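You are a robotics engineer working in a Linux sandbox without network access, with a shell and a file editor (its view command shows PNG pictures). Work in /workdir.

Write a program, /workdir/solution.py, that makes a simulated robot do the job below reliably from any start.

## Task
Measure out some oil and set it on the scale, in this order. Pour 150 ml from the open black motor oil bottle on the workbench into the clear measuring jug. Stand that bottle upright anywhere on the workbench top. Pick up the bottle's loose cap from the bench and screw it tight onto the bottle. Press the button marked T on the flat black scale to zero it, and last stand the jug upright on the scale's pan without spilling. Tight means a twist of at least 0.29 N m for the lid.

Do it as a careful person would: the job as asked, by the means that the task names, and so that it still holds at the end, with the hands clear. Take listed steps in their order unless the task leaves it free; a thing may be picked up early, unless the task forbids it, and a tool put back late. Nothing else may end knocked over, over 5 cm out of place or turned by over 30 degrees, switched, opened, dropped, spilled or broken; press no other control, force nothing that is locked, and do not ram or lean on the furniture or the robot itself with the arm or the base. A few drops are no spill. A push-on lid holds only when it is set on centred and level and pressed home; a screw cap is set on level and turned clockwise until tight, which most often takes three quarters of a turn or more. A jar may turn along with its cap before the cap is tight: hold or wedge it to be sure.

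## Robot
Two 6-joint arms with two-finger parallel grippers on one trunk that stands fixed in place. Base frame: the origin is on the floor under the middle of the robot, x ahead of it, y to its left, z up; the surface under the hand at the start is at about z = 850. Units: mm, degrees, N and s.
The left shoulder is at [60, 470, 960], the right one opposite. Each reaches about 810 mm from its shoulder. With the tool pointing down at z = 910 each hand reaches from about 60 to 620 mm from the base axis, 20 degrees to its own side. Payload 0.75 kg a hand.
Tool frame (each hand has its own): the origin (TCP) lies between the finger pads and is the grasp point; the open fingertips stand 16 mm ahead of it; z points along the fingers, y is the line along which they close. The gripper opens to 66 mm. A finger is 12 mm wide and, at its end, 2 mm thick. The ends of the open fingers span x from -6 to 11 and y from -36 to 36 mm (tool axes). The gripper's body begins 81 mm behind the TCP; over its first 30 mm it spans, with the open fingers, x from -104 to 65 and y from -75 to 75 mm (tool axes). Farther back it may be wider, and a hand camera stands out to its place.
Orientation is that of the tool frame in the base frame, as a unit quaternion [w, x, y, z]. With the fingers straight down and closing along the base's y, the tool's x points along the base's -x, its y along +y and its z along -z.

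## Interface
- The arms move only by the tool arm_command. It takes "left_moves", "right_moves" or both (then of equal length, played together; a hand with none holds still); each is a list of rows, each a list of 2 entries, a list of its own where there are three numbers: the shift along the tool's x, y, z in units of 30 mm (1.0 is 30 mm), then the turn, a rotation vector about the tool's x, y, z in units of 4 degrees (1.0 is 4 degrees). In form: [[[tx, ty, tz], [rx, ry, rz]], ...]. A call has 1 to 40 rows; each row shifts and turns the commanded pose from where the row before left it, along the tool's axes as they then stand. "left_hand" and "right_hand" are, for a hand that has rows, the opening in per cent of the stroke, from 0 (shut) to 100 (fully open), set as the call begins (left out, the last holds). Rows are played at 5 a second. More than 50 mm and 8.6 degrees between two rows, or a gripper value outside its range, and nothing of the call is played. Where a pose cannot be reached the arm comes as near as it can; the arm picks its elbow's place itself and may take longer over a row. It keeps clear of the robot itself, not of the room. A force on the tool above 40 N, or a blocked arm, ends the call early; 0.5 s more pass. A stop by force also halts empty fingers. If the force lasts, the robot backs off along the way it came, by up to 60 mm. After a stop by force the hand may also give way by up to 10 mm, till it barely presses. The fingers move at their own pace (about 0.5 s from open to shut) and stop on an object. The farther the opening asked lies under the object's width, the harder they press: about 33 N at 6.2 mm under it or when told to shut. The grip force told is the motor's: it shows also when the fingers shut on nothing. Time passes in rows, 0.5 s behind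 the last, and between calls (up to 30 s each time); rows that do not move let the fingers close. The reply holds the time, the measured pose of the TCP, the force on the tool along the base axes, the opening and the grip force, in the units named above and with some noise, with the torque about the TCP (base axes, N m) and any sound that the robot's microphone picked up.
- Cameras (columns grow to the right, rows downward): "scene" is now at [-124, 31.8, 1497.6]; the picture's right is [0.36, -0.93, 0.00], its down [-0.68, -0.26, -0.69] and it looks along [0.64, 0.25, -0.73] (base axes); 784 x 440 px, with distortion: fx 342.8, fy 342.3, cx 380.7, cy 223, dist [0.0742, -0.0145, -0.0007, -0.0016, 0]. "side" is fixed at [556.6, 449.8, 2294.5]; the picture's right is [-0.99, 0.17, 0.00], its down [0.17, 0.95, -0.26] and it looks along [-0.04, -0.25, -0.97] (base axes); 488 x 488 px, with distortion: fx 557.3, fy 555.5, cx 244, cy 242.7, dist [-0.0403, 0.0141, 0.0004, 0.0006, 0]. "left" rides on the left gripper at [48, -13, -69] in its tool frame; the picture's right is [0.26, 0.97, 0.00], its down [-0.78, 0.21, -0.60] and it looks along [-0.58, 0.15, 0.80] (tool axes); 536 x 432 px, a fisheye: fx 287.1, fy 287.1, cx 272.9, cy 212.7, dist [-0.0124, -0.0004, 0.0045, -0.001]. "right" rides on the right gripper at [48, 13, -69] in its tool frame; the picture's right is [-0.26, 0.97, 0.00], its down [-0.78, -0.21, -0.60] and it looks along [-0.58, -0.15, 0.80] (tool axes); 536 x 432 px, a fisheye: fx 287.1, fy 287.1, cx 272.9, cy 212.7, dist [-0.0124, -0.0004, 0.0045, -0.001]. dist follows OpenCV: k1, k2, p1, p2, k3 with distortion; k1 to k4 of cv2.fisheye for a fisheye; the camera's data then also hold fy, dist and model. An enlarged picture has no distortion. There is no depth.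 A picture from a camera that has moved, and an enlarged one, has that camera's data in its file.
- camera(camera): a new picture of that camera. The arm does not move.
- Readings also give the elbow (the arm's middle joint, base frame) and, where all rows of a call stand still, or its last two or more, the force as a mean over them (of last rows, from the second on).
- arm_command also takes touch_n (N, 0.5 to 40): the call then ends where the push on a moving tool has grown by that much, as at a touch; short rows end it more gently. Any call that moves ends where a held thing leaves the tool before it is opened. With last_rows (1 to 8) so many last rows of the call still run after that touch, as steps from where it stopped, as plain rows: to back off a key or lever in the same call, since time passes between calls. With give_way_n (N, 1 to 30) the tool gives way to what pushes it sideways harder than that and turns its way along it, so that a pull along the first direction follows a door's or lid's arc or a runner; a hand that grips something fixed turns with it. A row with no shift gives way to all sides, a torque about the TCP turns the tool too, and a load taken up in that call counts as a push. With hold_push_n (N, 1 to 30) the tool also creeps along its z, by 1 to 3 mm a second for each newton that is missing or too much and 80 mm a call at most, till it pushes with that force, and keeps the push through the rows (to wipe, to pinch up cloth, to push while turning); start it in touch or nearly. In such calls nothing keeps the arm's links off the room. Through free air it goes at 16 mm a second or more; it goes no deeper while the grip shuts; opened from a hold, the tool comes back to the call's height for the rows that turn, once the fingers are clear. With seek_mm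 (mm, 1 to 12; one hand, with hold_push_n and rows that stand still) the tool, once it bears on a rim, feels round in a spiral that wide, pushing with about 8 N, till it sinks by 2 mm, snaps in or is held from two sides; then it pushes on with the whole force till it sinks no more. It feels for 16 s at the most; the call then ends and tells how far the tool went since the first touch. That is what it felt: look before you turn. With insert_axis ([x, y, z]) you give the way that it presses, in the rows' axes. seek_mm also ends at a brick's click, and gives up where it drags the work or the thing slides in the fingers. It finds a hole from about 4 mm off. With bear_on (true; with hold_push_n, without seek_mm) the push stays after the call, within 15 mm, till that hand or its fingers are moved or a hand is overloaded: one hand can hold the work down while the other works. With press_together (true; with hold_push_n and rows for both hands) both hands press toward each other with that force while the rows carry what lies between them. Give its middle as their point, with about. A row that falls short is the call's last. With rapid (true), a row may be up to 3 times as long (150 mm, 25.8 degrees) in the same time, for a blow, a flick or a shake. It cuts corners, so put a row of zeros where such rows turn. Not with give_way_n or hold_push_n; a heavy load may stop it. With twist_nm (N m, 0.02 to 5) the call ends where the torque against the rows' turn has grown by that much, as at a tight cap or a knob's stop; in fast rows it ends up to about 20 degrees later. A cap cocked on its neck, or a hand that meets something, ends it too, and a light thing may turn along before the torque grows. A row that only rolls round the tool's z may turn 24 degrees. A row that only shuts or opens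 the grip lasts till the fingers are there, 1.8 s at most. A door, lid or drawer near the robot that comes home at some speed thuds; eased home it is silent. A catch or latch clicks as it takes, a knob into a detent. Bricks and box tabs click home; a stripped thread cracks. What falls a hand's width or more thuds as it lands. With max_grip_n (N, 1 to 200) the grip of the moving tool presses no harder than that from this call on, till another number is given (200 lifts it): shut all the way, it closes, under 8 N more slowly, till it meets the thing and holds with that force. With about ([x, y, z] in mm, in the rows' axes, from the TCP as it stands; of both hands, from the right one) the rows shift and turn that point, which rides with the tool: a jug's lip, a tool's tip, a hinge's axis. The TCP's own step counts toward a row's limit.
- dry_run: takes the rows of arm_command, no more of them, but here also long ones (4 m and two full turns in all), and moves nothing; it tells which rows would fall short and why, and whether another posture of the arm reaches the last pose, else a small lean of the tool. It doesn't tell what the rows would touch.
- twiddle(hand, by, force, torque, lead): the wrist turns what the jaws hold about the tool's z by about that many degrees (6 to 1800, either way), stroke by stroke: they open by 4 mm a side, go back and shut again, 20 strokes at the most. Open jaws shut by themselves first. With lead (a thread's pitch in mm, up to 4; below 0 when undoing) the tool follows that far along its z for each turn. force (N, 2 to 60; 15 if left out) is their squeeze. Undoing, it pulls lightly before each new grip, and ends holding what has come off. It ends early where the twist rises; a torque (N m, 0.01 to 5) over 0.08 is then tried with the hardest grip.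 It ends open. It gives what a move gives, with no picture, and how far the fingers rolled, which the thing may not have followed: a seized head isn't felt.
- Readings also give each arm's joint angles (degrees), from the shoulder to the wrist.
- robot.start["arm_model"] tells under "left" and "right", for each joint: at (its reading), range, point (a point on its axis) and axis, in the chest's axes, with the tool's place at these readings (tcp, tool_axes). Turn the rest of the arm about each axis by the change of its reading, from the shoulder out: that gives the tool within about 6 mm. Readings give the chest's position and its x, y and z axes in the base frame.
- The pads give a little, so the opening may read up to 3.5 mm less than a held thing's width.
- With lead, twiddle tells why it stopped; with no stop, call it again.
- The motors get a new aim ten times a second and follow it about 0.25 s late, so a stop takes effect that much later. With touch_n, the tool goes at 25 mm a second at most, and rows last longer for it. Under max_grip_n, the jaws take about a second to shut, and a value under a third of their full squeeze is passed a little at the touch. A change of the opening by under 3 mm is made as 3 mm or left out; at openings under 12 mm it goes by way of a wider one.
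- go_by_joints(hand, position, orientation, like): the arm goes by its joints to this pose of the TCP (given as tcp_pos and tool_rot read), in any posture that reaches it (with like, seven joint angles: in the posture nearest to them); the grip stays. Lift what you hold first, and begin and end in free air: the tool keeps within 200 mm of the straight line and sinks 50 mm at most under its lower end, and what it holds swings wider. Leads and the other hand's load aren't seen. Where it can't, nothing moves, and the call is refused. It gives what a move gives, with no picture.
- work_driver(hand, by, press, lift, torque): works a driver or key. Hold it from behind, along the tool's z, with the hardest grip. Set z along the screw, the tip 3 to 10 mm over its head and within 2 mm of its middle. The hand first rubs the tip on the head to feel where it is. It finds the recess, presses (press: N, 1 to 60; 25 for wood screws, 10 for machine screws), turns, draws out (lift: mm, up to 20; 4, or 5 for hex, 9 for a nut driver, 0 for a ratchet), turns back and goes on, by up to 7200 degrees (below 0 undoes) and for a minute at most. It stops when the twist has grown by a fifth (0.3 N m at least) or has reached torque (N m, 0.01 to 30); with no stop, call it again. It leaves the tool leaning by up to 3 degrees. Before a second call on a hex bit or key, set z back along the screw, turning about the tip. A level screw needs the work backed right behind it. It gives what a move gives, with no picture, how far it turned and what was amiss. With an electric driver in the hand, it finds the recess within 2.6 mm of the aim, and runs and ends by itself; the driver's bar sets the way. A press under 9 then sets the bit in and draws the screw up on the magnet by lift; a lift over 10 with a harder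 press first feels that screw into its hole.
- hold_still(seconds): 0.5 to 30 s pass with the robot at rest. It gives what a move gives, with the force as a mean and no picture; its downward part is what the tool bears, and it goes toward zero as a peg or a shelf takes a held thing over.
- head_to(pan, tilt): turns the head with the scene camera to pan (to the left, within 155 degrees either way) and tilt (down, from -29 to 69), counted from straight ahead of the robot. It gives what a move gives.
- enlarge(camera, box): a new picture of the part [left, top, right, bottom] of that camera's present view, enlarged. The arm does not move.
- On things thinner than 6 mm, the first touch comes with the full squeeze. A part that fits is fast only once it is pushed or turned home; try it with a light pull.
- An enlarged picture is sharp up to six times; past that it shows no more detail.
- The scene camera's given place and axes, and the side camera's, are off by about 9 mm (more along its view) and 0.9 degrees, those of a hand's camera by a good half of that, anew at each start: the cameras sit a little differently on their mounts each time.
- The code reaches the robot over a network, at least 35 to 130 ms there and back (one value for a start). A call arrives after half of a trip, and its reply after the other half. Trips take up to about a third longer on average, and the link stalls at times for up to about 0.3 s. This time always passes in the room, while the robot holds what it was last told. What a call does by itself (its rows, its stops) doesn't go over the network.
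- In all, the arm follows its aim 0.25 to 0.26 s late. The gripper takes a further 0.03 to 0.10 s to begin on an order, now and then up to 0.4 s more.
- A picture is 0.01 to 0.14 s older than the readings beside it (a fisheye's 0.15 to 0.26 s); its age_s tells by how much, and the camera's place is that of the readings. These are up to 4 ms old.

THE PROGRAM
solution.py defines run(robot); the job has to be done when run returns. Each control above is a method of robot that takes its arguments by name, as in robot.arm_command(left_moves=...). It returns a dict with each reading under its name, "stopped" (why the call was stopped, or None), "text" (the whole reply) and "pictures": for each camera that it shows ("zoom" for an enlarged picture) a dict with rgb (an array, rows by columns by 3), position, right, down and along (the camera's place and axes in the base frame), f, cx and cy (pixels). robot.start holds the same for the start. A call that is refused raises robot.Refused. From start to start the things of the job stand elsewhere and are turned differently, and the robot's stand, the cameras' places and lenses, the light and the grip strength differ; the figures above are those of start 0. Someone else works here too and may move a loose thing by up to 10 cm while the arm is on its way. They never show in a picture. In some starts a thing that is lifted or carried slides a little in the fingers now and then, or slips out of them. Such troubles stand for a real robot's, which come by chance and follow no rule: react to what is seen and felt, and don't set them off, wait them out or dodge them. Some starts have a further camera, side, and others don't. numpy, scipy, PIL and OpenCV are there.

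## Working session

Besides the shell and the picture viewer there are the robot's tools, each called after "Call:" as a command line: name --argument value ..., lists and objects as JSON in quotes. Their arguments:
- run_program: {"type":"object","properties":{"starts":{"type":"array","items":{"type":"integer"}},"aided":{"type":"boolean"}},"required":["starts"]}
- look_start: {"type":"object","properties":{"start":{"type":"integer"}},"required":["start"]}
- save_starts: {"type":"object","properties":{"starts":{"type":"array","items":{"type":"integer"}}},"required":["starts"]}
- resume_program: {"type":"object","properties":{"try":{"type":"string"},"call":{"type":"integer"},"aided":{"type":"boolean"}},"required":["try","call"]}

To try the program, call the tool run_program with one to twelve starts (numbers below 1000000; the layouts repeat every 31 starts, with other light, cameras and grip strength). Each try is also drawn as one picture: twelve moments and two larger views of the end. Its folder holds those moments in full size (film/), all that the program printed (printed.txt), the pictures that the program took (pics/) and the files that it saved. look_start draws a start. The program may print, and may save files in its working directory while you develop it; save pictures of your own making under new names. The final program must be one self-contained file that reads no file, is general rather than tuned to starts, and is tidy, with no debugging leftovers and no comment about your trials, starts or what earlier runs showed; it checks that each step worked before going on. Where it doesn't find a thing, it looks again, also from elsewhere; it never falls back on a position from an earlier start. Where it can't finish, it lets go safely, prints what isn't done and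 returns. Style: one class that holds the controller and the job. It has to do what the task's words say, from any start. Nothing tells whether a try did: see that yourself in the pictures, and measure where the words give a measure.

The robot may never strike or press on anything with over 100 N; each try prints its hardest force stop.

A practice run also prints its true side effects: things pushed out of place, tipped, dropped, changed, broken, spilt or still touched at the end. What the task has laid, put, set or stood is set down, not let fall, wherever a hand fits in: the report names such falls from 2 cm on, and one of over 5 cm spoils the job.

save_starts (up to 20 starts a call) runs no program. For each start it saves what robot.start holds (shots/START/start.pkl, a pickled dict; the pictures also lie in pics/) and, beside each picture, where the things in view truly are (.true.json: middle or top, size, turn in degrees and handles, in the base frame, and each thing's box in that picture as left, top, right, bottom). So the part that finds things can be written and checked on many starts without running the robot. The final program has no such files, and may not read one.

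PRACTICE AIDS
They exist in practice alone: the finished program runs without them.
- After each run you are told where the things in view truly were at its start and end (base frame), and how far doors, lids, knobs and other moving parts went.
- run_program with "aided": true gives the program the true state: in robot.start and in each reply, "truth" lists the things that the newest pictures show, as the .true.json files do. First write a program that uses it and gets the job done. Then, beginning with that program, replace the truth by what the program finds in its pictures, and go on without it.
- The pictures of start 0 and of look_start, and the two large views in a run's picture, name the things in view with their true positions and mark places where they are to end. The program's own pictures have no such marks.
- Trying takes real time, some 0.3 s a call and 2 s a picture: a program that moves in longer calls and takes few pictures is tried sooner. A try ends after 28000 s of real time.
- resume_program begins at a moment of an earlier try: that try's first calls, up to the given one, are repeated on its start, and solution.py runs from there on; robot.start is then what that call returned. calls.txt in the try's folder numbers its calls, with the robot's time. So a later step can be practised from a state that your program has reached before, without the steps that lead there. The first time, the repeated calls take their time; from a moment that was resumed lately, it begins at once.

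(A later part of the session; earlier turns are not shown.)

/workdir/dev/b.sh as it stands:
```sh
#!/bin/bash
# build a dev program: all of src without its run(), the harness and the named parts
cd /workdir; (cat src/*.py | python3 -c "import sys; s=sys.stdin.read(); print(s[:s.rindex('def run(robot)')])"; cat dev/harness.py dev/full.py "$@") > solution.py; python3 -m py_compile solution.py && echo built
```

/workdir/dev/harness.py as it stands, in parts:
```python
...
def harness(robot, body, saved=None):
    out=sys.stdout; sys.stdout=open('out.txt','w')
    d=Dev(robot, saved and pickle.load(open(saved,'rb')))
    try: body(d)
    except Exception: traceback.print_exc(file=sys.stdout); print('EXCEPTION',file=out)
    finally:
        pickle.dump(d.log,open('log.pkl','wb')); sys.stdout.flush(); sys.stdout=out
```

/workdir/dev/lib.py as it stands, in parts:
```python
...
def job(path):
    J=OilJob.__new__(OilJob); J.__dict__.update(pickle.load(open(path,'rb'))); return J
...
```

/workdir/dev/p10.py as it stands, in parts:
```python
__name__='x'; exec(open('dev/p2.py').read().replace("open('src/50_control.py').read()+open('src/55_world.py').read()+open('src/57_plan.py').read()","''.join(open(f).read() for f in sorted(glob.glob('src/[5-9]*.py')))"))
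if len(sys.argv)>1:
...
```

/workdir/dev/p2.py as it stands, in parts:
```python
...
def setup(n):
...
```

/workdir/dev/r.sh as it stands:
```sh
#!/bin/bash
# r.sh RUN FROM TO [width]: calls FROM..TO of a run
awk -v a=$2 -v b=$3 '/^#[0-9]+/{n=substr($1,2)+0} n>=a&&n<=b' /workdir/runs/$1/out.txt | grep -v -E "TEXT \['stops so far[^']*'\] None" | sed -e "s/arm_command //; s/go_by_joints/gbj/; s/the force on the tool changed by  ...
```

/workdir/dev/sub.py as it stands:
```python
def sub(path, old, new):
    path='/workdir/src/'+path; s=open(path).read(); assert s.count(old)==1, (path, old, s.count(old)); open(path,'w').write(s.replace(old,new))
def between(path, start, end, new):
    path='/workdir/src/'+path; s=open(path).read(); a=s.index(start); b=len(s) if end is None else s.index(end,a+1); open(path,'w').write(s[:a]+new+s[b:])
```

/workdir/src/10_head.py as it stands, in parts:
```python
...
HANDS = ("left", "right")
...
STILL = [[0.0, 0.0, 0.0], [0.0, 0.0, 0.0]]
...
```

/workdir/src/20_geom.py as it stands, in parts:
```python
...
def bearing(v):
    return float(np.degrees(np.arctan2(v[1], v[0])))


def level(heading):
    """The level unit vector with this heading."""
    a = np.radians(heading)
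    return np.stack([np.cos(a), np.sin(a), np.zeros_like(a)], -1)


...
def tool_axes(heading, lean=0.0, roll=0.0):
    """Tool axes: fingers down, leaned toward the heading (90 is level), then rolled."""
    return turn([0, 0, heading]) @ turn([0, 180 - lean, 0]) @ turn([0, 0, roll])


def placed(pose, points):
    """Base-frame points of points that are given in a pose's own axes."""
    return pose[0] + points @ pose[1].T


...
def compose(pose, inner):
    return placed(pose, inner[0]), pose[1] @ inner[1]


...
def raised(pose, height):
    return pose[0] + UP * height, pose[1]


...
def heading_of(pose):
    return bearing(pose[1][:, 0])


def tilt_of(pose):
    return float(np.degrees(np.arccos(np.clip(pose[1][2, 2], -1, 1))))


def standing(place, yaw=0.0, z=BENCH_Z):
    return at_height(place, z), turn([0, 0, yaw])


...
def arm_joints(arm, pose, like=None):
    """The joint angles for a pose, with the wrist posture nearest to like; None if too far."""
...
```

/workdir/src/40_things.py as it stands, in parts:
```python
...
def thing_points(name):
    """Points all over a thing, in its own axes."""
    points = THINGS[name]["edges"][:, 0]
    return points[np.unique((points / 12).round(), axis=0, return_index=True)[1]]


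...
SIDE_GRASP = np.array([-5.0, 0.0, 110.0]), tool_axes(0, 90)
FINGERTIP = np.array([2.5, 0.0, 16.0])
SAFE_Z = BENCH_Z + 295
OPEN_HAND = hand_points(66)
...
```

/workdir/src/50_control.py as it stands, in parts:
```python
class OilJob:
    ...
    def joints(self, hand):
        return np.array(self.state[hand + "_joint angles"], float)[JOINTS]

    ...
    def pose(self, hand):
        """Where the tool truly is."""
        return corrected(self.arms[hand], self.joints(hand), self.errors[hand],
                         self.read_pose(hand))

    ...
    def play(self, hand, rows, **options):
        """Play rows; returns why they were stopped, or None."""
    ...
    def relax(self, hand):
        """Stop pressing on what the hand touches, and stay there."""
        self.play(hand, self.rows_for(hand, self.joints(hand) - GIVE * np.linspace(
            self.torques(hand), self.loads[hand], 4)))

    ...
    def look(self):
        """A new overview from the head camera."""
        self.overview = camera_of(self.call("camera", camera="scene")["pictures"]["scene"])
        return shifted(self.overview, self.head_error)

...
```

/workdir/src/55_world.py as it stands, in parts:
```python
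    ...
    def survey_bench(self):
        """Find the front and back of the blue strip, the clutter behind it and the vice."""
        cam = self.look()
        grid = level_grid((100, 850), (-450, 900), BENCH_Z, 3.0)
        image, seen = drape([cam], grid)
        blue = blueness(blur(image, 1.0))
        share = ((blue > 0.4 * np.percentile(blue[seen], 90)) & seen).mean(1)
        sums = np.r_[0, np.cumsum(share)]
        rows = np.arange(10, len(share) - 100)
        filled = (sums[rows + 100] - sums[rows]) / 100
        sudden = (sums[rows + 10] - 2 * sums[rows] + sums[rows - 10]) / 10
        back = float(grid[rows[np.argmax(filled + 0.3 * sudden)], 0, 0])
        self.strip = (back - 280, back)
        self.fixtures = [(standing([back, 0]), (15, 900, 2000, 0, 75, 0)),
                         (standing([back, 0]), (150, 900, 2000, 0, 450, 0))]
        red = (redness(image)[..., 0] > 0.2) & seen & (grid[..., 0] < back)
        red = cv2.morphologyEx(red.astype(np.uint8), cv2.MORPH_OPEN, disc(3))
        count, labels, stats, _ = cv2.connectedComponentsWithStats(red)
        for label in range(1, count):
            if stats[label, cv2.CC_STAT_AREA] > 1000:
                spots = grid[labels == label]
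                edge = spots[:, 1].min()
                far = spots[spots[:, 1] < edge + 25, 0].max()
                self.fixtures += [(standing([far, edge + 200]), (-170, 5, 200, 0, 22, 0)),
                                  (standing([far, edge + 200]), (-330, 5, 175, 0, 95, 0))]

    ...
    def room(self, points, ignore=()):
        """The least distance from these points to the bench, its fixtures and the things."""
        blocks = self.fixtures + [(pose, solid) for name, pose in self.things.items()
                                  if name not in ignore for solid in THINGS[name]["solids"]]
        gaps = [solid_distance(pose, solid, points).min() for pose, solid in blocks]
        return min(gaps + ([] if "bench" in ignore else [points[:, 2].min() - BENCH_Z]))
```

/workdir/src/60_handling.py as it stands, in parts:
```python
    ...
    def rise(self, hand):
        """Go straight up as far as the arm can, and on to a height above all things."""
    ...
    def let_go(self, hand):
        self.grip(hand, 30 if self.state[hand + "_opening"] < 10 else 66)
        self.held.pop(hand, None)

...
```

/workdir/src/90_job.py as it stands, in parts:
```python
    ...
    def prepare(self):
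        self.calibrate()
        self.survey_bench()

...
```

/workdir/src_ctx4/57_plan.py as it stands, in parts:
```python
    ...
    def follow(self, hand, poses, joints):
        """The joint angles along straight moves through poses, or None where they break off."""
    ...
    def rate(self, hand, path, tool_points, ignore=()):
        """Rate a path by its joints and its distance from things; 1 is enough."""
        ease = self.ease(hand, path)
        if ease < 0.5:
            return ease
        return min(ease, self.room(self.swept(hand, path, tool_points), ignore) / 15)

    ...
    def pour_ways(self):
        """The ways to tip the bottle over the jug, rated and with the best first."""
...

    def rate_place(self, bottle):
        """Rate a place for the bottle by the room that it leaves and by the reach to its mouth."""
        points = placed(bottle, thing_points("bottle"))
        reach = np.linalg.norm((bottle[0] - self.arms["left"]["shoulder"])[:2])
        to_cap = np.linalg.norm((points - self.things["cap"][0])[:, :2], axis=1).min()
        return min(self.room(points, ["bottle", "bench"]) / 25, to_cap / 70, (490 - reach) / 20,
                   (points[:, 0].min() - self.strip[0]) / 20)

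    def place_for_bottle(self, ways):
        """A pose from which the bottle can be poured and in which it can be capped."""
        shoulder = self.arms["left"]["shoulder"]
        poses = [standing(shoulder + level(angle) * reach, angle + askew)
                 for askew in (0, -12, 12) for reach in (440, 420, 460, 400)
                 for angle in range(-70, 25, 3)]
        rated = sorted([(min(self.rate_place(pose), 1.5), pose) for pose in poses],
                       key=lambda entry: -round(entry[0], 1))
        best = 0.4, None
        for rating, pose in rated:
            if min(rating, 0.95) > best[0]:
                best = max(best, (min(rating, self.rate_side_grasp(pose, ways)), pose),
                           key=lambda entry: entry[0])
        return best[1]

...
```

```bash
cd /workdir; grep -E "^ID|TEXT|Error|SNAP|refit" runs/024_start106/out.txt | sed 's/  */ /g' | cut -c1-190; n=$(grep SNAP runs/024_start106/out.txt | awk '{print $NF}'); dev/r.sh 024_start106 $((n-22)) $n 120
```

```text
 ~ refit bottle head fit=1.47 moved=0.2,0.6 at [420.2 298. ]
 ~ refit cap head fit=1.74 moved=0.1,0.0 at [301.6 314.4]
 ~ refit cap head fit=1.29 moved=0.3,0.0 at [301.4 314.2]
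 ~ refit cap hand fit=1.85 moved=2.6,0.0 at [301. 316.8]
 ~ refit cap head fit=1.95 moved=2.2,0.0 at [334.6 438.1]
 ~ refit cap head fit=1.95 moved=0.1,0.0 at [334.6 438.1]
 ~ refit cap head fit=2.04 moved=0.3,0.0 at [334.3 438. ]
 ~ refit cap hand fit=1.47 moved=1.0,0.0 at [334.5 438.9]
 ~ refit bottle head fit=1.50 moved=0.1,0.3 at [420.2 297.9]
 ~ refit bottle hand fit=0.99 moved=0.4,2.2 at [420.6 297.9]
SNAP seated at call 53
ID seated q6 158.4 tw -0.04 p [ 422.5 297.9 1078.1] tilt 0.6 F [13.1, -8.1, 6.7] cap [419.0, 305.0, 1073.0] 53.0 bot [419.0, 304.0, 961.0] 143.0 0
ID pushed q6 158.2 tw -0.09 p [ 421.1 298. 1074.1] tilt 0.4 F [13.1, -7.6, 18.7] cap [417.0, 305.0, 1069.0] 52.0 bot [417.0, 304.0, 962.0] 143.0 0
ID 60 q6 98.4 tw -0.07 p [ 419.5 297.9 1073.3] tilt 0.5 F [4.8, -3.8, 11.6] cap [418.0, 305.0, 1068.0] -7.0 bot [418.0, 304.0, 962.0] 143.0 0
ID 60 q6 38.6 tw -0.06 p [ 419.3 299.9 1072.6] tilt 0.1 F [9.3, -5.3, 14.6] cap [419.0, 305.0, 1067.0] -66.0 bot [419.0, 305.0, 962.0] 136.0 0
ID 60 q6 -21.4 tw -0.03 p [ 419.6 300.7 1071.8] tilt 0.2 F [-0.6, 2.2, 4.8] cap [419.0, 304.0, 1067.0] -126.0 bot [419.0, 304.0, 962.0] 130.0 0
ID 30 q6 -51.7 tw -0.05 p [ 420.1 301.3 1072. ] tilt 0.4 F [-1.4, 1.8, 2.7] cap [418.0, 304.0, 1066.0] -156.0 bot [418.0, 304.0, 962.0] 127.0 0
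ID 20 q6 -71.1 tw -0.10 p [ 420.2 301.1 1071.7] tilt 0.3 F [1.9, -0.7, 6.1] cap [418.0, 304.0, 1066.0] -175.0 bot [417.0, 304.0, 962.0] 127.0 0
ID 10 q6 -81.5 tw -0.07 p [ 420.1 300.9 1071.6] tilt 0.2 F [-3.5, 2.0, 2.2] cap [417.0, 304.0, 1066.0] 175.0 bot [417.0, 304.0, 962.0] 127.0 0
ID 10 q6 -91.5 tw -0.03 p [ 420.5 300.8 1071.5] tilt 0.2 F [-2.0, 2.0, 2.8] cap [417.0, 304.0, 1066.0] 165.0 bot [417.0, 304.0, 962.0] 127.0 0
ID 10 q6 -101.4 tw -0.05 p [ 420.5 300.5 1071.2] tilt 0.2 F [-6.8, 4.7, -2.6] cap [417.0, 304.0, 1066.0] 155.0 bot [417.0, 304.0, 962.0] 127.0 0
ID 10 q6 -111.5 tw -0.09 p [ 420.3 299.8 1071.3] tilt 0.1 F [-2.2, 1.3, 0.9] cap [417.0, 304.0, 1066.0] 146.0 bot [417.0, 304.0, 962.0] 120.0 0
ID 10 q6 -121.3 tw -0.06 p [ 420.3 299.4 1071.2] tilt 0.1 F [-6.1, 4.1, -3.8] cap [417.0, 303.0, 1066.0] 136.0 bot [417.0, 304.0, 962.0] 110.0 0
ID 10 q6 -131.2 tw -0.06 p [ 420.3 299. 1071.1] tilt 0.2 F [2.8, 0.0, 5.6] cap [416.0, 303.0, 1066.0] 126.0 bot [416.0, 303.0, 961.0] 101.0 0
ID 10 q6 -140.8 tw -0.16 p [ 420.1 299. 1071.1] tilt 0.3 F [0.2, -2.0, 5.2] cap [416.0, 304.0, 1066.0] 116.0 bot [416.0, 304.0, 961.0] 94.0 0
ID 10 q6 -151.0 tw -0.14 p [ 420. 299.1 1071.1] tilt 0.2 F [-1.0, -1.2, 3.6] cap [416.0, 304.0, 1066.0] 106.0 bot [416.0, 304.0, 961.0] 84.0 0
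ID relaxed q6 -151.4 tw -0.08 p [ 420. 298.9 1071.2] tilt 0.2 F [1.9, 0.0, -2.9] cap [416.0, 304.0, 1066.0] 106.0 bot [416.0, 304.0, 962.0] 83.0 0
ID open q6 -151.5 tw -0.05 p [ 420. 298.8 1071.5] tilt 0.2 F [1.6, -0.3, -0.7] cap [416.0, 304.0, 1066.0] 106.0 bot [416.0, 304.0, 961.0] 83.0 0
#33 t=286.6 l n=2 p=[335. 440.1 905.2] q=[ 7. -7.5 129.5 -3.6 58.4 -1.7] F=[1.9, -0.7, 7.7] M=[-0.04, 0.42, 0.11] o=61.6
#34 t=287.7 l n=2 p=[334.7 440.4 892.2] q=[ 7. -5.9 130.8 -3.7 55.6 -2. ] F=[2.6, -0.1, 6.9] M=[-0.01, 0.43, 0.04] o=61.
#35 t=288.7 l n=2 p=[333.8 438.5 880.1] q=[ 7.5 -4.7 132.2 -3.9 52.7 -1.6] F=[2.6, 0.3, 7.9] M=[0.01, 0.46, 0.06] o=61.6
#36 t=289.7 l n=2 p=[333.9 438.8 867.4] q=[ 7.3 -2.9 133.3 -3.6 49.9 -1.5] F=[2.2, -1.8, 7.2] M=[0.13, 0.42, -0.06] o=61
#37 t=291.7 l n=6 {left_hand: 0.0} p=[333.6 438.9 866.8] q=[ 7.3 -2.8 133.3 -3.6 49.8 -1.5] F=[-3.9, 0.5, 5.8] M=[-0.08,
#38 t=293.1 l n=4 p=[334.1 439.5 889.7] q=[ 7. -5.8 131.1 -3.4 55. -1.9] F=[-0.4, -0.6, -9.6] M=[-0.01, -0.44, -0.08] o=
#39 t=297.0 l n=16 p=[ 333.1 438.7 1147. ] q=[ 7.3 -14. 88.1 -3.7 106.2 -1.5] F=[-10.3, 0.6, -12.6] M=[0.03, -0.39, 0.02
#40 t=299.8 gbj l n=0 p=[ 420.2 299.5 1139.5] q=[ 26.4 11.2 60. -3.7 109.9 158.5] F=[-16.4, 9.2, -13.9] M=[-0.22, -0.24,
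#41 t=300.6 l n=1 p=[ 420.9 296.9 1125.1] q=[ 26.6 10. 64.5 -3.7 105.9 159.1] F=[17.5, -8.7, 11.2] M=[0.09, 0.34, -0.03]
 ~ refit bottle head fit=1.50 moved=0.1,0.3 at [420.2 297.9]
 ~ refit bottle hand fit=0.99 moved=0.4,2.2 at [420.6 297.9]
 > look_down_at bottle [420.6 297.9 850. ] 141.9
#47 t=304.8 l n=4 p=[ 422.9 298. 1103.7] q=[ 26.3 8.7 70.4 -3.6 100.7 158.6] F=[16.5, -9.3, 9.3] M=[0.26, 0.32, 0.08] o=
#48 t=305.8 l n=1 p=[ 422.2 298. 1103.5] q=[ 26.3 8.7 70.5 -3.6 100.9 158.6] F=[-2.7, 2.1, -0.3] M=[-0.18, -0.2, -0.05] 
#49 t=306.6 l n=1 p=[ 423.3 297.6 1100.9] q=[ 26.3 9.4 70. -3.6 101.3 158.6] F=[-15.2, 8.5, -11.6] M=[-0.22, -0.38, -0.0
#50 t=307.4 l n=1 p=[ 422.9 296.8 1095. ] q=[ 26.6 8.9 71.9 -4. 99.6 158.8] F=[18.1, -7.5, 9.1] M=[0.12, 0.43, -0.05] o=
#51 t=308.4 l n=2 p=[ 422.5 297.3 1088.9] q=[ 26.4 8.4 73.7 -3.6 98.1 158.8] F=[15.4, -9.6, 9.1] M=[0.31, 0.35, 0.08] o=
#52 t=309.4 l n=2 p=[ 423.1 297.8 1084. ] q=[ 26.3 8.3 74.7 -3.6 97.1 158.8] F=[15.7, -7.6, 9.1] M=[0.28, 0.35, 0.03] o=
#53 t=310.4 l n=2 p=[ 422.6 297.8 1078.2] q=[ 26.3 7.8 76.5 -3.5 95.4 158.4] F=[15.4, -9.8, 8.9] M=[0.28, 0.35, 0.07] o=
SNAP seated at call 53
ID seated q6 158.4 tw -0.04 p [ 422.5 297.9 1078.1] tilt 0.6 F [13.1, -8.1, 6.7] cap [419.0, 305.0, 1073.0] 53.0 bot [41
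```

```bash
cd /workdir; wc -l runs/024_start106/calls.txt; grep -n "q=\[" runs/024_start106/out.txt | awk '{print $1,$2,$3,$5}' | sed -n '42,62p' | tr '\n' ';'; tail -52 runs/024_start106/calls.txt | cut -c1-70 | head -30
python3 - <<'EOF'
exec(open('/workdir/dev/lib.py').read())
J=job('/workdir/runs/020_start106/prepare.pkl'); print(J.arms['left'])
EOF
```

```text
274 runs/024_start106/calls.txt
65:#68 t=326.6 arm_command n=4;67:#71 t=329.1 arm_command n=3;69:#74 t=331.4 arm_command n=2;71:#77 t=333.8 arm_command n=2;73:#80 t=336.1 arm_command n=2;75:#83 t=338.4 arm_command n=2;77:#86 t=340.8 arm_command n=2;79:#89 t=343.1 arm_command n=2;81:#92 t=345.4 arm_command n=2;83:#95 t=347.6 arm_command n=2;85:#98 t=350.1 arm_command n=3;87:#101 t=353.0 arm_command n=4;89:#104 t=355.7 arm_command n=4;90:#105 t=357.2 arm_command n=4;223 311.7 s hold_still
224 311.8 s camera
225 313.3 s arm_command
226 314.4 s hold_still
227 314.5 s camera
228 316.7 s arm_command
229 317.9 s hold_still
230 318.0 s camera
231 320.2 s arm_command
232 321.4 s hold_still
233 321.5 s camera
234 323.7 s arm_command
235 324.9 s hold_still
236 325.0 s camera
237 326.6 s arm_command
238 327.8 s hold_still
239 327.9 s camera
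240 329.1 s arm_command
241 330.3 s hold_still
242 330.4 s camera
243 331.4 s arm_command
244 332.6 s hold_still
245 332.7 s camera
246 333.8 s arm_command
247 335.0 s hold_still
248 335.1 s camera
249 336.1 s arm_command
250 337.3 s hold_still
251 337.4 s camera
252 338.4 s arm_command
{'shoulder': array([ 60.1, 470. , 960. ]), 'upper': np.float64(305.8272224639265), 'fore': np.float64(300.0354812351366), 'tool': np.float64(199.70723572269466), 'crank': np.float64(11.224469650010438), 'sense': array([-1.,  1.,  1., -1.,  1., -1.]), 'range': array([[-175.,  175.],
       [-104.,   70.],
       [   2.,  178.],
       [-175.,  175.],
       [-105.,  126.],
       [-175.,  175.]])}
```

```bash
cd /workdir; cat > dev/e17.py <<'EOF'
def body(d):
    h='left'
    def show(w):
        M=np.array(d.state['left_moment']); p,R=d.pose(h); d.look(); T=d.truth
        print('ID',w,'q6',d.joints(h)[5],'tw %.2f'%(M@R[:,2]),'p',p,'tilt %.1f'%(180-tilt_of((p,R))),'F',d.state['left_contact_force'],'cap',T['lid']['centre'],T['lid']['yaw'],'bot',T['motor oil bottle']['centre'],T['motor oil bottle']['yaw'],T['motor oil bottle']['tilt'])
    for push,a in ((10,15),(10,10),(10,8),(13,8),(13,8),(16,8),(16,8),(19,6),(19,6)):
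        d.play(h,[STILL]*6+[[[0,0,0],[0,0,a/16]]]*4+[STILL]*5,hold_push_n=push); show((push,a))
    d.relax(h); show('relaxed'); d.let_go(h); show('open'); d.rise(h)
def run(robot): harness(robot, body, '/workdir/runs/024_start106/seated.pkl')
EOF
dev/b.sh dev/e17.py
```

```text
built
```

Call:
resume_program --try "024_start106" --call 248 --aided true

```text
start 106: the program ran to its end; ended at 374 s after 24 calls; force stops 0; side effects: none; picture: runs/025_start106/film.png
truly, at the start (base frame, mm): motor oil bottle middle [437.0, 499.0, 961.0], turned 116.0 degrees; measuring jug middle [366.0, 196.0, 922.0], turned 5.0 degrees; parts scale tare button middle [264.0, -95.0, 869.0], slid to -0.0 (shut 0.0, open 2.0); parts scale pan top [368.0, -40.0, 868.0], turned -90.0 degrees; lid middle [300.0, 320.0, 861.0], turned -90.0 degrees; spare purple pack release button middle [553.0, -652.0, 892.0], slid to -0.0 (shut 0.0, open 3.0); battery terminal clamp middle [582.0, -408.0, 859.0], turned -98.0 degrees; terminal clamp bolt middle [581.0, -388.0, 861.0], turned to -0.0 degrees (shut 0.0, open 720.0); red box flap middle [577.0, -390.0, 851.0], turned -90.0 degrees; round cream release button middle [624.0, -386.0, 900.0], slid to -0.0 (shut 0.0, open 4.0); plastic tag middle [531.0, -269.0, 851.0], turned -90.0 degrees; spare purple pack middle [600.0, -645.0, 875.0], turned -82.0 degrees
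truly, at the end (base frame, mm): motor oil bottle middle [423.0, 327.0, 961.0], turned 92.0 degrees; measuring jug middle [366.0, 196.0, 922.0], turned 5.0 degrees; workbench top top [730.0, -170.0, 850.0], turned -90.0 degrees; parts scale tare button middle [264.0, -95.0, 869.0], slid to -0.0 (shut 0.0, open 2.0); parts scale pan top [368.0, -40.0, 868.0], turned -90.0 degrees; lid middle [423.0, 327.0, 1066.0], turned 105.0 degrees; purple battery pack release button middle [623.0, 216.0, 895.0], slid to -0.0 (shut 0.0, open 3.0); black card end middle [565.0, 168.0, 853.0], turned to 0.0 degrees (shut 0.0, open 150.0); cover bolt middle [609.0, 125.0, 884.0], turned -90.0 degrees; purple battery pack middle [669.0, 206.0, 878.0], turned -102.0 degrees; cover bolt middle [520.0, 36.0, 884.0], turned -90.0 degrees; flattened wiper sleeve middle [630.0, 166.0, 853.0], turned -90.0 degrees; spare purple pack release button middle [553.0, -652.0, 892.0], slid to -0.0 (shut 0.0, open 3.0); spare cover bolt middle [530.0, 590.0, 863.0], turned -90.0 degrees; grey voltage converter middle [746.0, 271.0, 881.0], turned -82.0 degrees; black card end middle [697.0, 165.0, 853.0], turned to 0.0 degrees (shut 0.0, open 150.0)
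truly, parts that move: parts scale tare button slides from 0 (shut) to 2 (open) mm: -0 at the start, -0 to -0 on the way, -0 at the end; spare purple pack release button slides from 0 (shut) to 3 (open) mm: -0 at the start, -0 to -0 on the way, -0 at the end; terminal clamp bolt turns from 0 (shut) to 720 (open) degrees: -0 at the start, -0 to -0 on the way, -0 at the end; round cream release button slides from 0 (shut) to 4 (open) mm: -0 at the start, -0 to -0 on the way, -0 at the end; vice jaw slides from 0 (shut) to 80 (open) mm: 0 at the start, 0 to 0 on the way, 0 at the end; vice screw bar turns from 0 (shut) to 200 (open) degrees: 0 at the start, 0 to 0 on the way, 0 at the end; purple battery pack release button slides from 0 (shut) to 3 (open) mm: -0 at the start, -0 to -0 on the way, -0 at the end; black card end turns from 0 (shut) to 150 (open) degrees: 0 at the start, 0 to 0 on the way, 0 at the end
```

```bash
cd /workdir; grep -E "^ID|TEXT|Error|SNAP|refit" runs/025_start106/out.txt | sed 's/  */ /g' | cut -c1-260
```

```text
ID (10, 15) q6 -106.0 tw -0.20 p [ 420.6 300.9 1070.8] tilt 1.2 F [6.8, -3.1, 21.9] cap [417.0, 304.0, 1066.0] 151.0 bot [417.0, 304.0, 961.0] 127.0 0
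ID (10, 10) q6 -115.8 tw -0.20 p [ 419.6 300.3 1070.5] tilt 1.4 F [3.2, -1.6, 16.6] cap [416.0, 304.0, 1066.0] 141.0 bot [416.0, 304.0, 961.0] 123.0 0
ID (10, 8) q6 -123.4 tw -0.31 p [ 419.8 300.6 1070.3] tilt 1.5 F [6.6, -3.4, 21.3] cap [416.0, 304.0, 1066.0] 134.0 bot [416.0, 304.0, 961.0] 118.0 0
ID (13, 8) q6 -131.6 tw -0.29 p [ 419.7 300.4 1069.7] tilt 1.5 F [-1.9, 0.5, 15.4] cap [416.0, 304.0, 1066.0] 127.0 bot [416.0, 304.0, 961.0] 112.0 0
ID (13, 8) q6 -139.3 tw -0.33 p [ 420.5 300.8 1069. ] tilt 2.0 F [10.7, -6.1, 30.4] cap [416.0, 305.0, 1066.0] 121.0 bot [416.0, 305.0, 961.0] 108.0 0
ID (16, 8) q6 -147.3 tw -0.33 p [ 420.5 300.5 1068.6] tilt 2.2 F [3.8, -2.8, 23.7] cap [416.0, 305.0, 1066.0] 114.0 bot [416.0, 305.0, 961.0] 101.0 0
ID (16, 8) q6 -155.0 tw -0.38 p [ 420.5 300.2 1065.7] tilt 2.2 F [6.5, -2.9, 28.6] cap [416.0, 305.0, 1066.0] 110.0 bot [416.0, 305.0, 961.0] 97.0 0
ID (19, 6) q6 -162.0 tw -0.21 p [ 421.1 300.3 1062.7] tilt 2.4 F [9.9, -5.7, 29.6] cap [416.0, 305.0, 1066.0] 107.0 bot [416.0, 305.0, 961.0] 94.0 0
ID (19, 6) q6 -168.3 tw -0.14 p [ 421.5 299.7 1059.4] tilt 2.7 F [11.9, -6.4, 30.1] cap [416.0, 305.0, 1066.0] 105.0 bot [416.0, 305.0, 961.0] 91.0 0
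ID relaxed q6 -168.6 tw 0.00 p [ 421.4 298.8 1061.6] tilt 2.8 F [-6.7, 3.4, -12.6] cap [416.0, 305.0, 1068.0] 104.0 bot [416.0, 305.0, 964.0] 91.0 0
ID open q6 -168.6 tw -0.00 p [ 422.1 298.4 1063.4] tilt 3.1 F [-0.7, -0.1, -6.6] cap [419.0, 317.0, 1068.0] 105.0 bot [421.0, 322.0, 964.0] 91.0 3
```

View /workdir/runs/025_start106/film.png

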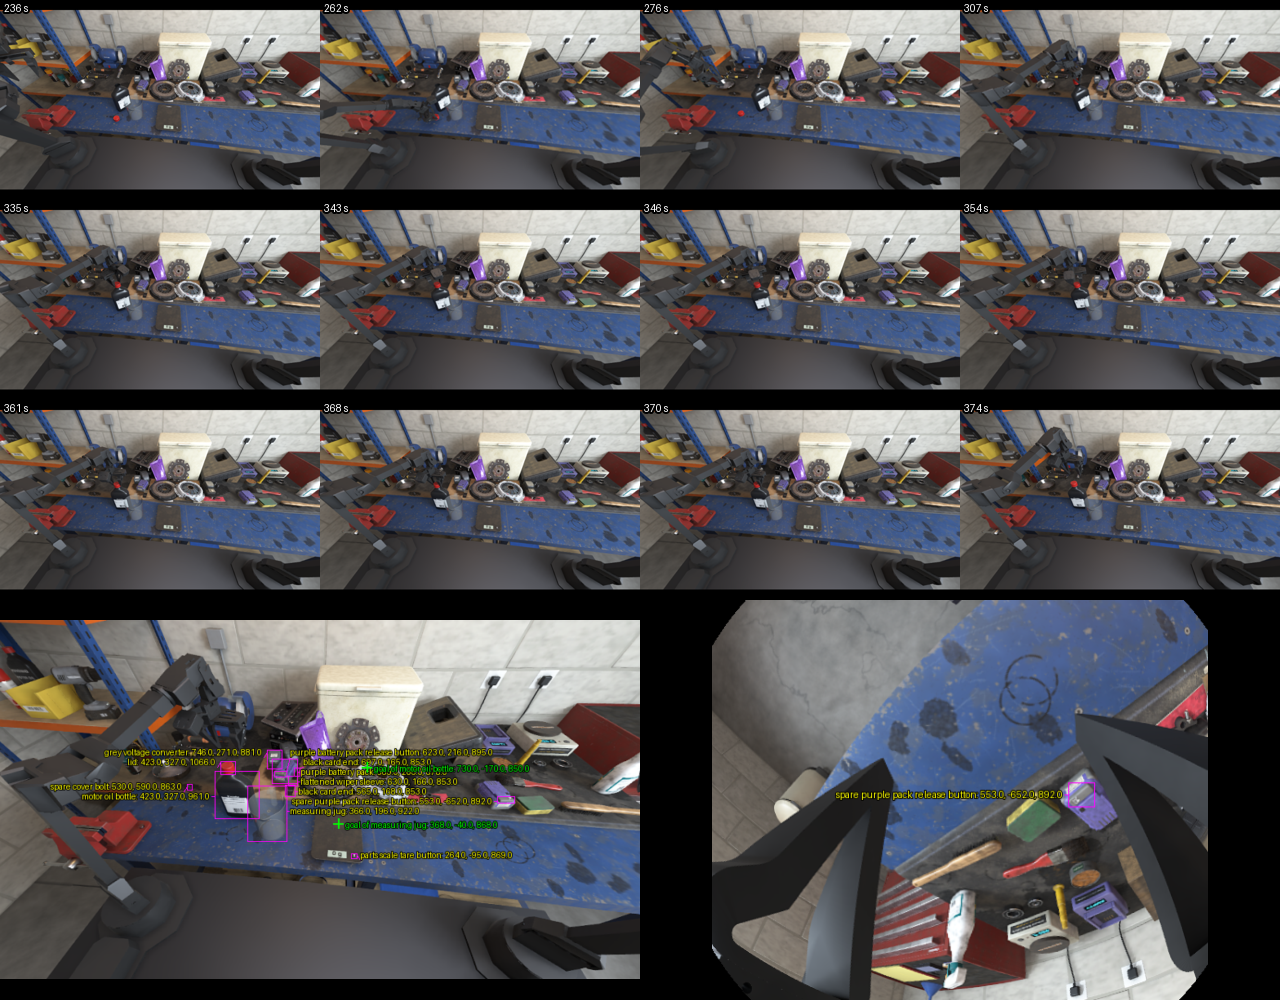

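```bash
cd /workdir; cat dev/p2.py | head -40
```

```text
exec(open('dev/lib.py').read())
import json
src=open('src/50_control.py').read()+open('src/55_world.py').read()+open('src/57_plan.py').read(); exec(src)
J=job('runs/013_start3/cal.pkl'); h='left'; arm=J.arms[h]
def layout(n):
    T={}
    for f in glob.glob(f'shots/{n}/pics/*.true.json'):
        j=json.load(open(f)); 
        for t in (j['things'] if isinstance(j,dict) else j): T[t['name']]=t
    return T
if __name__=='__main__':
    T=layout(0); print(T)
def setup(n):
    T=layout(n); c=np.array(T['lid']['centre'] if 'lid' in T else [400,120,861.]); jy=T['measuring jug']['yaw']
    J.things={'cap':standing(c),'bottle':standing(T['motor oil bottle']['centre'],T['motor oil bottle']['yaw']),
      'jug':standing(np.array(T['measuring jug']['centre'])-14*level(jy),jy),'scale':standing(c+[50,-360,0],0)}
    back=c[0]+220; J.strip=(c[0]-80,back)
    J.fixtures=[(standing([back, 0]), (15, 900, 2000, 0, 75, 0)),(standing([back, 0]), (150, 900, 2000, 0, 450, 0)),
       (standing([c[0]+46,c[1]+507]), (-170, 5, 200, 0, 22, 0)),(standing([c[0]+46,c[1]+507]), (-330, 5, 175, 0, 95, 0))]
    return T
```

```bash
cd /workdir; cat > dev/p11.py <<'EOF'
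__name__='x'; exec(open('dev/p2.py').read().replace("open('src/50_control.py').read()+open('src/55_world.py').read()+open('src/57_plan.py').read()","''.join(open(f).read() for f in sorted(glob.glob('src/[5-9]*.py')))"))
R=J.arms['right']; SL=arm['shoulder']; SR=R['shoulder']
HOLD=np.array([-22.,0,120]),tool_axes(0,90)
def hold_rate(b,lift=150):
    g=compose(b,HOLD); q=arm_joints(R,raised(g,lift))
    if q is None: return -9
    return J.rate('right',J.follow('right',[g],q),OPEN_HAND,['bottle','cap'])
if len(sys.argv)>1:
  for n in range(31):
    setup(n); t0=time.time(); out=[]; J.strip=(J.strip[0],J.strip[1]-15)
    for x in np.arange(J.strip[0]+50,J.strip[1]-30,20):
      for y in np.arange(0,400,20):
        p=np.array([x,y,850]); rl=np.linalg.norm((p-SL)[:2]); rr=np.linalg.norm((p-SR)[:2])
        if rl>470 or rr>820: continue
        for ask in (0,-15,15,-30,30,45):
            b=standing(p,bearing(p-SR)+ask); P=placed(b,thing_points('bottle'))
            r0=min(J.room(P,['bottle','bench'])/25,(P[:,0].min()-J.strip[0])/15)
            if r0<0.8: continue
            r=hold_rate(b)
            if r>0.7: out.append((round(min(r,r0),1),x,y,ask,round(rl),round(rr)))
    out.sort(key=lambda e:-e[0])
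    print(n,J.things['cap'][0][:2],J.things['jug'][0][:2].round(),round(heading_of(J.things['jug'])),len(out),np.array(out[:2]).tolist(),round(time.time()-t0,1),flush=True)
EOF
python3 dev/p11.py 1
```

```text
0 [350. 270.] [392. 115.] 29 0 [] 0.5
1 [300. 320.] [327. 153.] -15 0 [] 0.5
2 [350. 270.] [384.  96.] 81 0 [] 0.3
3 [300. 320.] [397. 197.] -153 0 [] 0.5
4 [350. 270.] [460. 191.] -76 29 [[1.9, 340.0, 120.0, 45.0, 448.0, 653.0], [1.8, 340.0, 100.0, 30.0, 464.0, 635.0]] 0.8
5 [350. 270.] [452. 172.] -1 13 [[1.2, 320.0, 100.0, 30.0, 452.0, 627.0], [1.2, 320.0, 120.0, 30.0, 436.0, 645.0]] 0.7
6 [350. 270.] [378. 140.] -3 0 [] 0.4
7 [350. 270.] [419. 104.] 159 0 [] 0.3
8 [350. 220.] [424.  52.] 126 0 [] 0.4
9 [350. 270.] [388. 107.] -169 0 [] 0.3
10 [350. 270.] [399.  92.] 171 0 [] 0.3
11 [350. 270.] [332. 124.] -12 0 [] 0.3
12 [350. 270.] [384. 133.] -143 0 [] 0.3
13 [300. 320.] [352. 195.] 5 0 [] 0.5
14 [350. 270.] [399. 137.] -114 0 [] 0.3
15 [350. 270.] [380. 153.] -23 0 [] 0.3
16 [300. 320.] [335. 151.] 155 0 [] 0.7
17 [400. 120.] [394. -28.] 165 4 [[1.3, 390.0, 220.0, -15.0, 414.0, 765.0], [1.1, 390.0, 240.0, -15.0, 402.0, 783.0]] 0.4
18 [350. 220.] [377.  73.] -160 0 [] 0.4
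19 [400. 120.] [454. -68.] 177 6 [[1.3, 390.0, 220.0, -15.0, 414.0, 765.0], [1.1, 390.0, 240.0, -15.0, 402.0, 783.0]] 0.4
20 [400. 120.] [425. -71.] -6 6 [[1.3, 390.0, 220.0, -15.0, 414.0, 765.0], [1.1, 390.0, 240.0, -15.0, 402.0, 783.0]] 0.4
21 [300. 320.] [299. 167.] -13 0 [] 0.5
22 [350. 270.] [319. 105.] 0 0 [] 0.5
23 [450. 170.] [453.   3.] 65 0 [] 0.1
24 [350. 220.] [349.  76.] -142 0 [] 0.4
25 [300. 320.] [327. 203.] 169 0 [] 0.5
26 [350. 220.] [461.  76.] -105 15 [[1.3, 340.0, 100.0, 15.0, 464.0, 635.0], [1.2, 320.0, 80.0, 30.0, 469.0, 608.0]] 0.7
27 [350. 270.] [320. 141.] -70 0 [] 0.3
28 [400. 120.] [440. -25.] -178 5 [[1.3, 390.0, 220.0, -15.0, 414.0, 765.0], [1.1, 390.0, 240.0, -15.0, 402.0, 783.0]] 0.4
29 [350. 270.] [392. 143.] -48 0 [] 0.3
30 [450. 170.] [444.  -4.] 29 0 [] 0.0
```

```bash
cd /workdir; python3 - <<'EOF'
exec(open('dev/sub.py').read())
sub('55_world.py','back - 280','back - 265')
s=open('dev/p2.py').read()
s=s.replace("c=np.array(T['lid']['centre'] if 'lid' in T else [400,120,861.])","c=np.array(T['parts scale pan']['top'])-[68,-360,7]").replace("back=c[0]+220; J.strip=(c[0]-80,back)","back=c[0]+192; J.strip=(back-265,back)")
open('dev/p2.py','w').write(s)
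sub('40_things.py','''FINGERTIP =''','''HOLD_GRASP = np.array([-22.0, 0.0, 120.0]), tool_axes(0, 90)
FINGERTIP =''')
between('57_plan.py','    def rate_place(','    def place_for_bottle(','''    def rate_place(self, bottle, ignore=()):
        """Rate a place for the bottle by the room that it leaves and by the reach to its mouth."""
        points = placed(bottle, thing_points("bottle"))
        reach = np.linalg.norm((bottle[0] - self.arms["left"]["shoulder"])[:2])
        to_cap = np.linalg.norm((points - self.things["cap"][0])[:, :2], axis=1).min()
        return min(self.room(points, ["bottle", "bench", *ignore]) / 25, (490 - reach) / 20,
                   9.0 if "cap" in ignore else to_cap / 70,
                   (points[:, 0].min() - self.strip[0]) / 10)

    def rate_hold(self, bottle, ignore=()):
        """Rate a place for capping, where the right hand has to hold the bottle from the side."""
        rating = self.rate_place(bottle, ignore)
        grasp = compose(bottle, HOLD_GRASP)
        joints = arm_joints(self.arms["right"], raised(grasp, 175))
        if joints is None or rating < 0.5:
            return min(rating, 0.0)
        path = self.follow("right", [grasp], joints)
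        return min(rating, self.rate("right", path, OPEN_HAND, ["bottle", "cap", *ignore]))

    def capping_places(self, ignore=()):
        """Poses of the bottle that are good for capping it, the best first."""
        left, right = (self.arms[hand]["shoulder"] for hand in HANDS)
        spots = [left + level(angle) * reach for reach in (445, 465, 420, 390)
                 for angle in range(-66, -24, 3)]
        poses = [standing(spot, bearing(spot - right) + askew)
                 for askew in (0, 15, -15, 30, -30, 45) for spot in spots]
        rated = [(round(min(self.rate_hold(pose, ignore), 1.3), 1), pose) for pose in poses]
        return [pose for rating, pose in sorted(rated, key=lambda entry: -entry[0]) if rating > 0.7]

''')
EOF
cat > dev/p12.py <<'EOF'
__name__='x'; exec(open('dev/p2.py').read().replace("open('src/50_control.py').read()+open('src/55_world.py').read()+open('src/57_plan.py').read()","''.join(open(f).read() for f in sorted(glob.glob('src/[5-9]*.py')))"))
if len(sys.argv)>1:
  for n in map(int,sys.argv[1:]):
    setup(n); t0=time.time(); P=J.capping_places(['jug']); P2=J.capping_places(['jug','cap'])
    print('layout',n,'cap',J.things['cap'][0][:2],'jug',J.things['jug'][0][:2].round(),round(heading_of(J.things['jug'])),len(P),len(P2),[(p[0][:2].round().tolist(),round(heading_of(p))) for p in P[:3]],round(time.time()-t0,1))
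    jug=J.things['jug']; del J.things['bottle']; c=J.things['cap'][0]
    for x in np.arange(c[0]+130,c[0]-30,-30):
        row=''
        for y in np.arange(c[1]+240,c[1]-240,-40):
            J.things['jug']=standing([x,y],bearing(np.array([x,y])-arm['shoulder'][:2])+180)
            if J.room(placed(J.things['jug'],thing_points('jug')),['jug','bench'])<12: row+='    .     '; continue
            h=max([J.rate_hold(p) for p in P[::max(1,len(P)//25)]]+[0]); W=J.pour_ways() if h>0.7 else []
            row+=f' {h:4.1f}/{(W[0][0] if W else 0):4.1f}'
        print(int(x),row,flush=True)
    print('y',np.arange(c[1]+240,c[1]-240,-40))
EOF
time python3 dev/p12.py 1 0 8 17 23 19
```

```text
layout 1 cap [300. 320.] jug [327. 153.] -15 102 102 [([358.0, 139.0], 79), ([375.0, 155.0], 78), ([391.0, 172.0], 78)] 4.7
430   1.9/ 1.3  1.9/ 1.3  1.9/ 1.3  1.9/ 1.3  1.9/ 1.3  1.9/ 1.3  1.8/ 1.3  1.6/ 1.3  1.6/ 1.3  1.5/ 1.3  1.5/ 1.3  1.2/ 1.3
400   1.9/ 1.3  1.9/ 1.3  1.9/ 1.3  1.9/ 1.3  1.9/ 1.3  1.9/ 1.3  1.8/ 1.3  1.6/ 1.3  1.5/ 1.3  1.2/ 1.3  1.0/ 1.3  0.1/ 0.0
370   1.9/ 1.4  1.9/ 1.3  1.9/ 1.3  1.9/ 1.3  1.9/ 1.3    .         .         .       1.0/ 1.3  0.7/ 1.3  0.0/ 0.0  0.0/ 0.0
340   1.9/ 1.0  1.9/ 1.0  1.9/ 1.4  1.9/ 1.4  1.9/ 1.4    .         .         .       0.6/ 0.0  0.0/ 0.0  0.0/ 0.0  0.0/ 0.0
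310   1.9/ 1.9  1.9/ 1.5  1.9/ 1.8  1.9/ 1.6    .         .       1.9/ 1.3    .         .       0.0/ 0.0  0.0/ 0.0  0.0/ 0.0
280   1.9/ 0.0  1.9/ 1.6  1.9/ 1.0  1.9/ 1.3  1.9/ 1.4    .         .         .       1.3/ 1.3  1.2/ 1.3  1.1/ 1.5  0.3/ 0.0
y [560. 520. 480. 440. 400. 360. 320. 280. 240. 200. 160. 120.]
layout 0 cap [350. 270.] jug [392. 115.] 29 61 91 [([340.0, 124.0], 80), ([340.0, 124.0], 95), ([358.0, 139.0], 34)] 3.9
480   1.3/ 1.3  1.3/ 1.3  1.3/ 1.3  1.3/ 1.3  1.3/ 1.3  1.3/ 1.3  1.3/ 1.3  1.3/ 1.3  1.3/ 1.3  1.3/ 1.3  1.2/ 1.3  1.2/ 1.3
450   1.3/ 1.3  1.3/ 1.3  1.3/ 1.3  1.3/ 1.3  1.3/ 1.3  1.3/ 1.3  1.3/ 1.3  1.3/ 1.3  1.2/ 1.3  1.2/ 1.3  1.1/ 1.3  0.7/ 1.3
420   1.3/ 1.3  1.3/ 1.3  1.3/ 1.3  1.3/ 1.3  1.3/ 1.3    .         .         .       1.1/ 1.3  0.6/ 0.0  0.0/ 0.0  0.0/ 0.0
390   1.3/ 1.4  1.3/ 1.4  1.3/ 1.4  1.3/ 1.4  1.3/ 1.4    .         .         .       0.0/ 0.0  0.0/ 0.0  0.0/ 0.0  0.0/ 0.0
360   1.3/ 2.2  1.3/ 1.5  1.3/ 1.5  1.3/ 1.9    .         .       1.2/ 1.6    .         .       0.0/ 0.0  0.0/ 0.0  0.0/ 0.0
330   1.3/ 1.8  1.3/ 1.5  1.3/ 1.9  1.3/ 1.7  1.3/ 1.6    .         .         .       0.0/ 0.0  0.0/ 0.0  0.0/ 0.0  0.0/ 0.0
y [510. 470. 430. 390. 350. 310. 270. 230. 190. 150. 110.  70.]
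layout 8 cap [350. 220.] jug [424.  52.] 126 18 91 [([333.0, 94.0], 64), ([333.0, 94.0], 79), ([333.0, 94.0], 94)] 3.4
480   1.0/ 1.3  1.0/ 1.3  1.0/ 1.3  1.0/ 1.3  1.0/ 1.3  1.0/ 1.3  1.0/ 1.3  1.0/ 1.3  1.0/ 1.3  1.0/ 1.3  1.0/ 1.3  1.0/ 1.3
450   1.0/ 1.3  1.0/ 1.3  1.0/ 1.3  1.0/ 1.3  1.0/ 1.3  1.0/ 1.3  1.0/ 1.3  1.0/ 1.3  1.0/ 1.3  0.9/ 1.3  0.8/ 1.3  0.7/ 1.3
420   1.0/ 1.3  1.0/ 1.3  1.0/ 1.3  1.0/ 1.3  1.0/ 1.3    .         .         .       0.0/ 0.0  0.0/ 0.0  0.0/ 0.0  0.0/ 0.0
390   1.0/ 1.4  1.0/ 1.4  1.0/ 1.4  1.0/ 1.4  1.0/ 1.4    .         .         .       0.0/ 0.0  0.0/ 0.0  0.0/ 0.0  0.0/ 0.0
360   1.0/ 1.5  1.0/ 1.5  1.0/ 1.5  1.0/ 1.9    .         .       0.5/ 0.0    .         .       0.0/ 0.0  0.0/ 0.0  0.0/ 0.0
330   1.0/ 1.6  1.0/ 2.0  1.0/ 1.5  1.0/ 1.5  1.0/ 1.2    .         .         .       0.0/ 0.0  0.0/ 0.0  0.0/ 0.0  0.0/ 0.0
y [460. 420. 380. 340. 300. 260. 220. 180. 140. 100.  60.  20.]
layout 17 cap [400. 120.] jug [394. -28.] 165 1 35 [([376.0, 241.0], 81)] 2.0
530   0.9/ 1.3  0.9/ 1.3  0.9/ 1.3  0.9/ 1.3  0.9/ 1.3  0.9/ 1.3  0.9/ 1.3  0.7/ 0.0  0.9/ 1.3  0.9/ 1.3  0.9/ 1.3  0.9/ 1.3
500   0.9/ 1.3  0.9/ 1.3  0.6/ 0.0  0.0/ 0.0  0.0/ 0.0  0.0/ 0.0  0.0/ 0.0  0.0/ 0.0  0.0/ 0.0  0.9/ 1.3  0.9/ 1.3  0.9/ 1.2
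470   0.9/ 1.3  0.0/ 0.0  0.0/ 0.0  0.0/ 0.0  0.0/ 0.0    .         .         .       0.0/ 0.0  0.4/ 0.0  0.9/ 1.3  0.9/ 1.3
440   0.7/ 0.0  0.0/ 0.0  0.0/ 0.0  0.0/ 0.0  0.0/ 0.0    .         .         .       0.0/ 0.0  0.0/ 0.0  0.0/ 0.0  0.0/ 0.0
410   0.0/ 0.0  0.0/ 0.0  0.0/ 0.0  0.0/ 0.0    .         .       0.0/ 0.0    .         .       0.0/ 0.0  0.0/ 0.0  0.0/ 0.0
380   0.0/ 0.0  0.0/ 0.0  0.0/ 0.0  0.0/ 0.0  0.0/ 0.0    .         .         .       0.0/ 0.0  0.0/ 0.0  0.0/ 0.0  0.0/ 0.0
y [360. 320. 280. 240. 200. 160. 120.  80.  40.   0. -40. -80.]
layout 23 cap [450. 170.] jug [453.   3.] 65 0 2 [] 1.1
580   0.0/ 0.0  0.0/ 0.0  0.0/ 0.0  0.0/ 0.0  0.0/ 0.0  0.0/ 0.0  0.0/ 0.0  0.0/ 0.0  0.0/ 0.0  0.0/ 0.0  0.0/ 0.0  0.0/ 0.0
550   0.0/ 0.0  0.0/ 0.0  0.0/ 0.0  0.0/ 0.0  0.0/ 0.0  0.0/ 0.0  0.0/ 0.0  0.0/ 0.0  0.0/ 0.0  0.0/ 0.0  0.0/ 0.0  0.0/ 0.0
520   0.0/ 0.0  0.0/ 0.0  0.0/ 0.0  0.0/ 0.0  0.0/ 0.0    .         .         .       0.0/ 0.0  0.0/ 0.0  0.0/ 0.0  0.0/ 0.0
490   0.0/ 0.0  0.0/ 0.0  0.0/ 0.0  0.0/ 0.0  0.0/ 0.0    .         .         .       0.0/ 0.0  0.0/ 0.0  0.0/ 0.0  0.0/ 0.0
460   0.0/ 0.0  0.0/ 0.0  0.0/ 0.0  0.0/ 0.0    .         .       0.0/ 0.0    .         .       0.0/ 0.0  0.0/ 0.0  0.0/ 0.0
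430   0.0/ 0.0  0.0/ 0.0  0.0/ 0.0  0.0/ 0.0  0.0/ 0.0    .         .         .       0.0/ 0.0  0.0/ 0.0  0.0/ 0.0  0.0/ 0.0
y [410. 370. 330. 290. 250. 210. 170. 130.  90.  50.  10. -30.]
layout 19 cap [450.  70.] jug [454. -68.] 177 1 2 [([436.0, 197.0], 76)] 1.1
580   1.0/ 1.3  1.0/ 1.3  0.9/ 1.3  0.0/ 0.0  0.9/ 1.3  1.0/ 1.3  1.0/ 1.3  0.7/ 1.3  1.0/ 1.3  1.0/ 1.3  1.0/ 1.2  1.0/ 0.0
550   1.0/ 1.3  1.0/ 1.3  0.0/ 0.0  0.0/ 0.0  0.0/ 0.0  0.0/ 0.0  0.0/ 0.0  0.0/ 0.0  0.0/ 0.0  1.0/ 1.3  1.0/ 1.3  1.0/ 0.3
520   0.9/ 1.3  0.0/ 0.0  0.0/ 0.0  0.0/ 0.0  0.0/ 0.0    .         .         .       0.0/ 0.0  0.8/ 1.3  1.0/ 1.2  1.0/ 0.7
490   0.0/ 0.0  0.0/ 0.0  0.0/ 0.0  0.0/ 0.0  0.0/ 0.0    .         .         .       0.0/ 0.0  0.0/ 0.0  0.0/ 0.0  0.5/ 0.0
460   0.0/ 0.0  0.0/ 0.0  0.0/ 0.0  0.0/ 0.0    .         .       0.0/ 0.0    .         .       0.0/ 0.0  0.0/ 0.0  0.0/ 0.0
430   0.0/ 0.0  0.0/ 0.0  0.0/ 0.0  0.0/ 0.0  0.0/ 0.0    .         .         .       0.0/ 0.0  0.0/ 0.0  0.0/ 0.0  0.0/ 0.0
y [ 310.  270.  230.  190.  150.  110.   70.   30.  -10.  -50.  -90. -130.]
real	3m50.459s
user	3m47.406s
sys	0m3.017s
```

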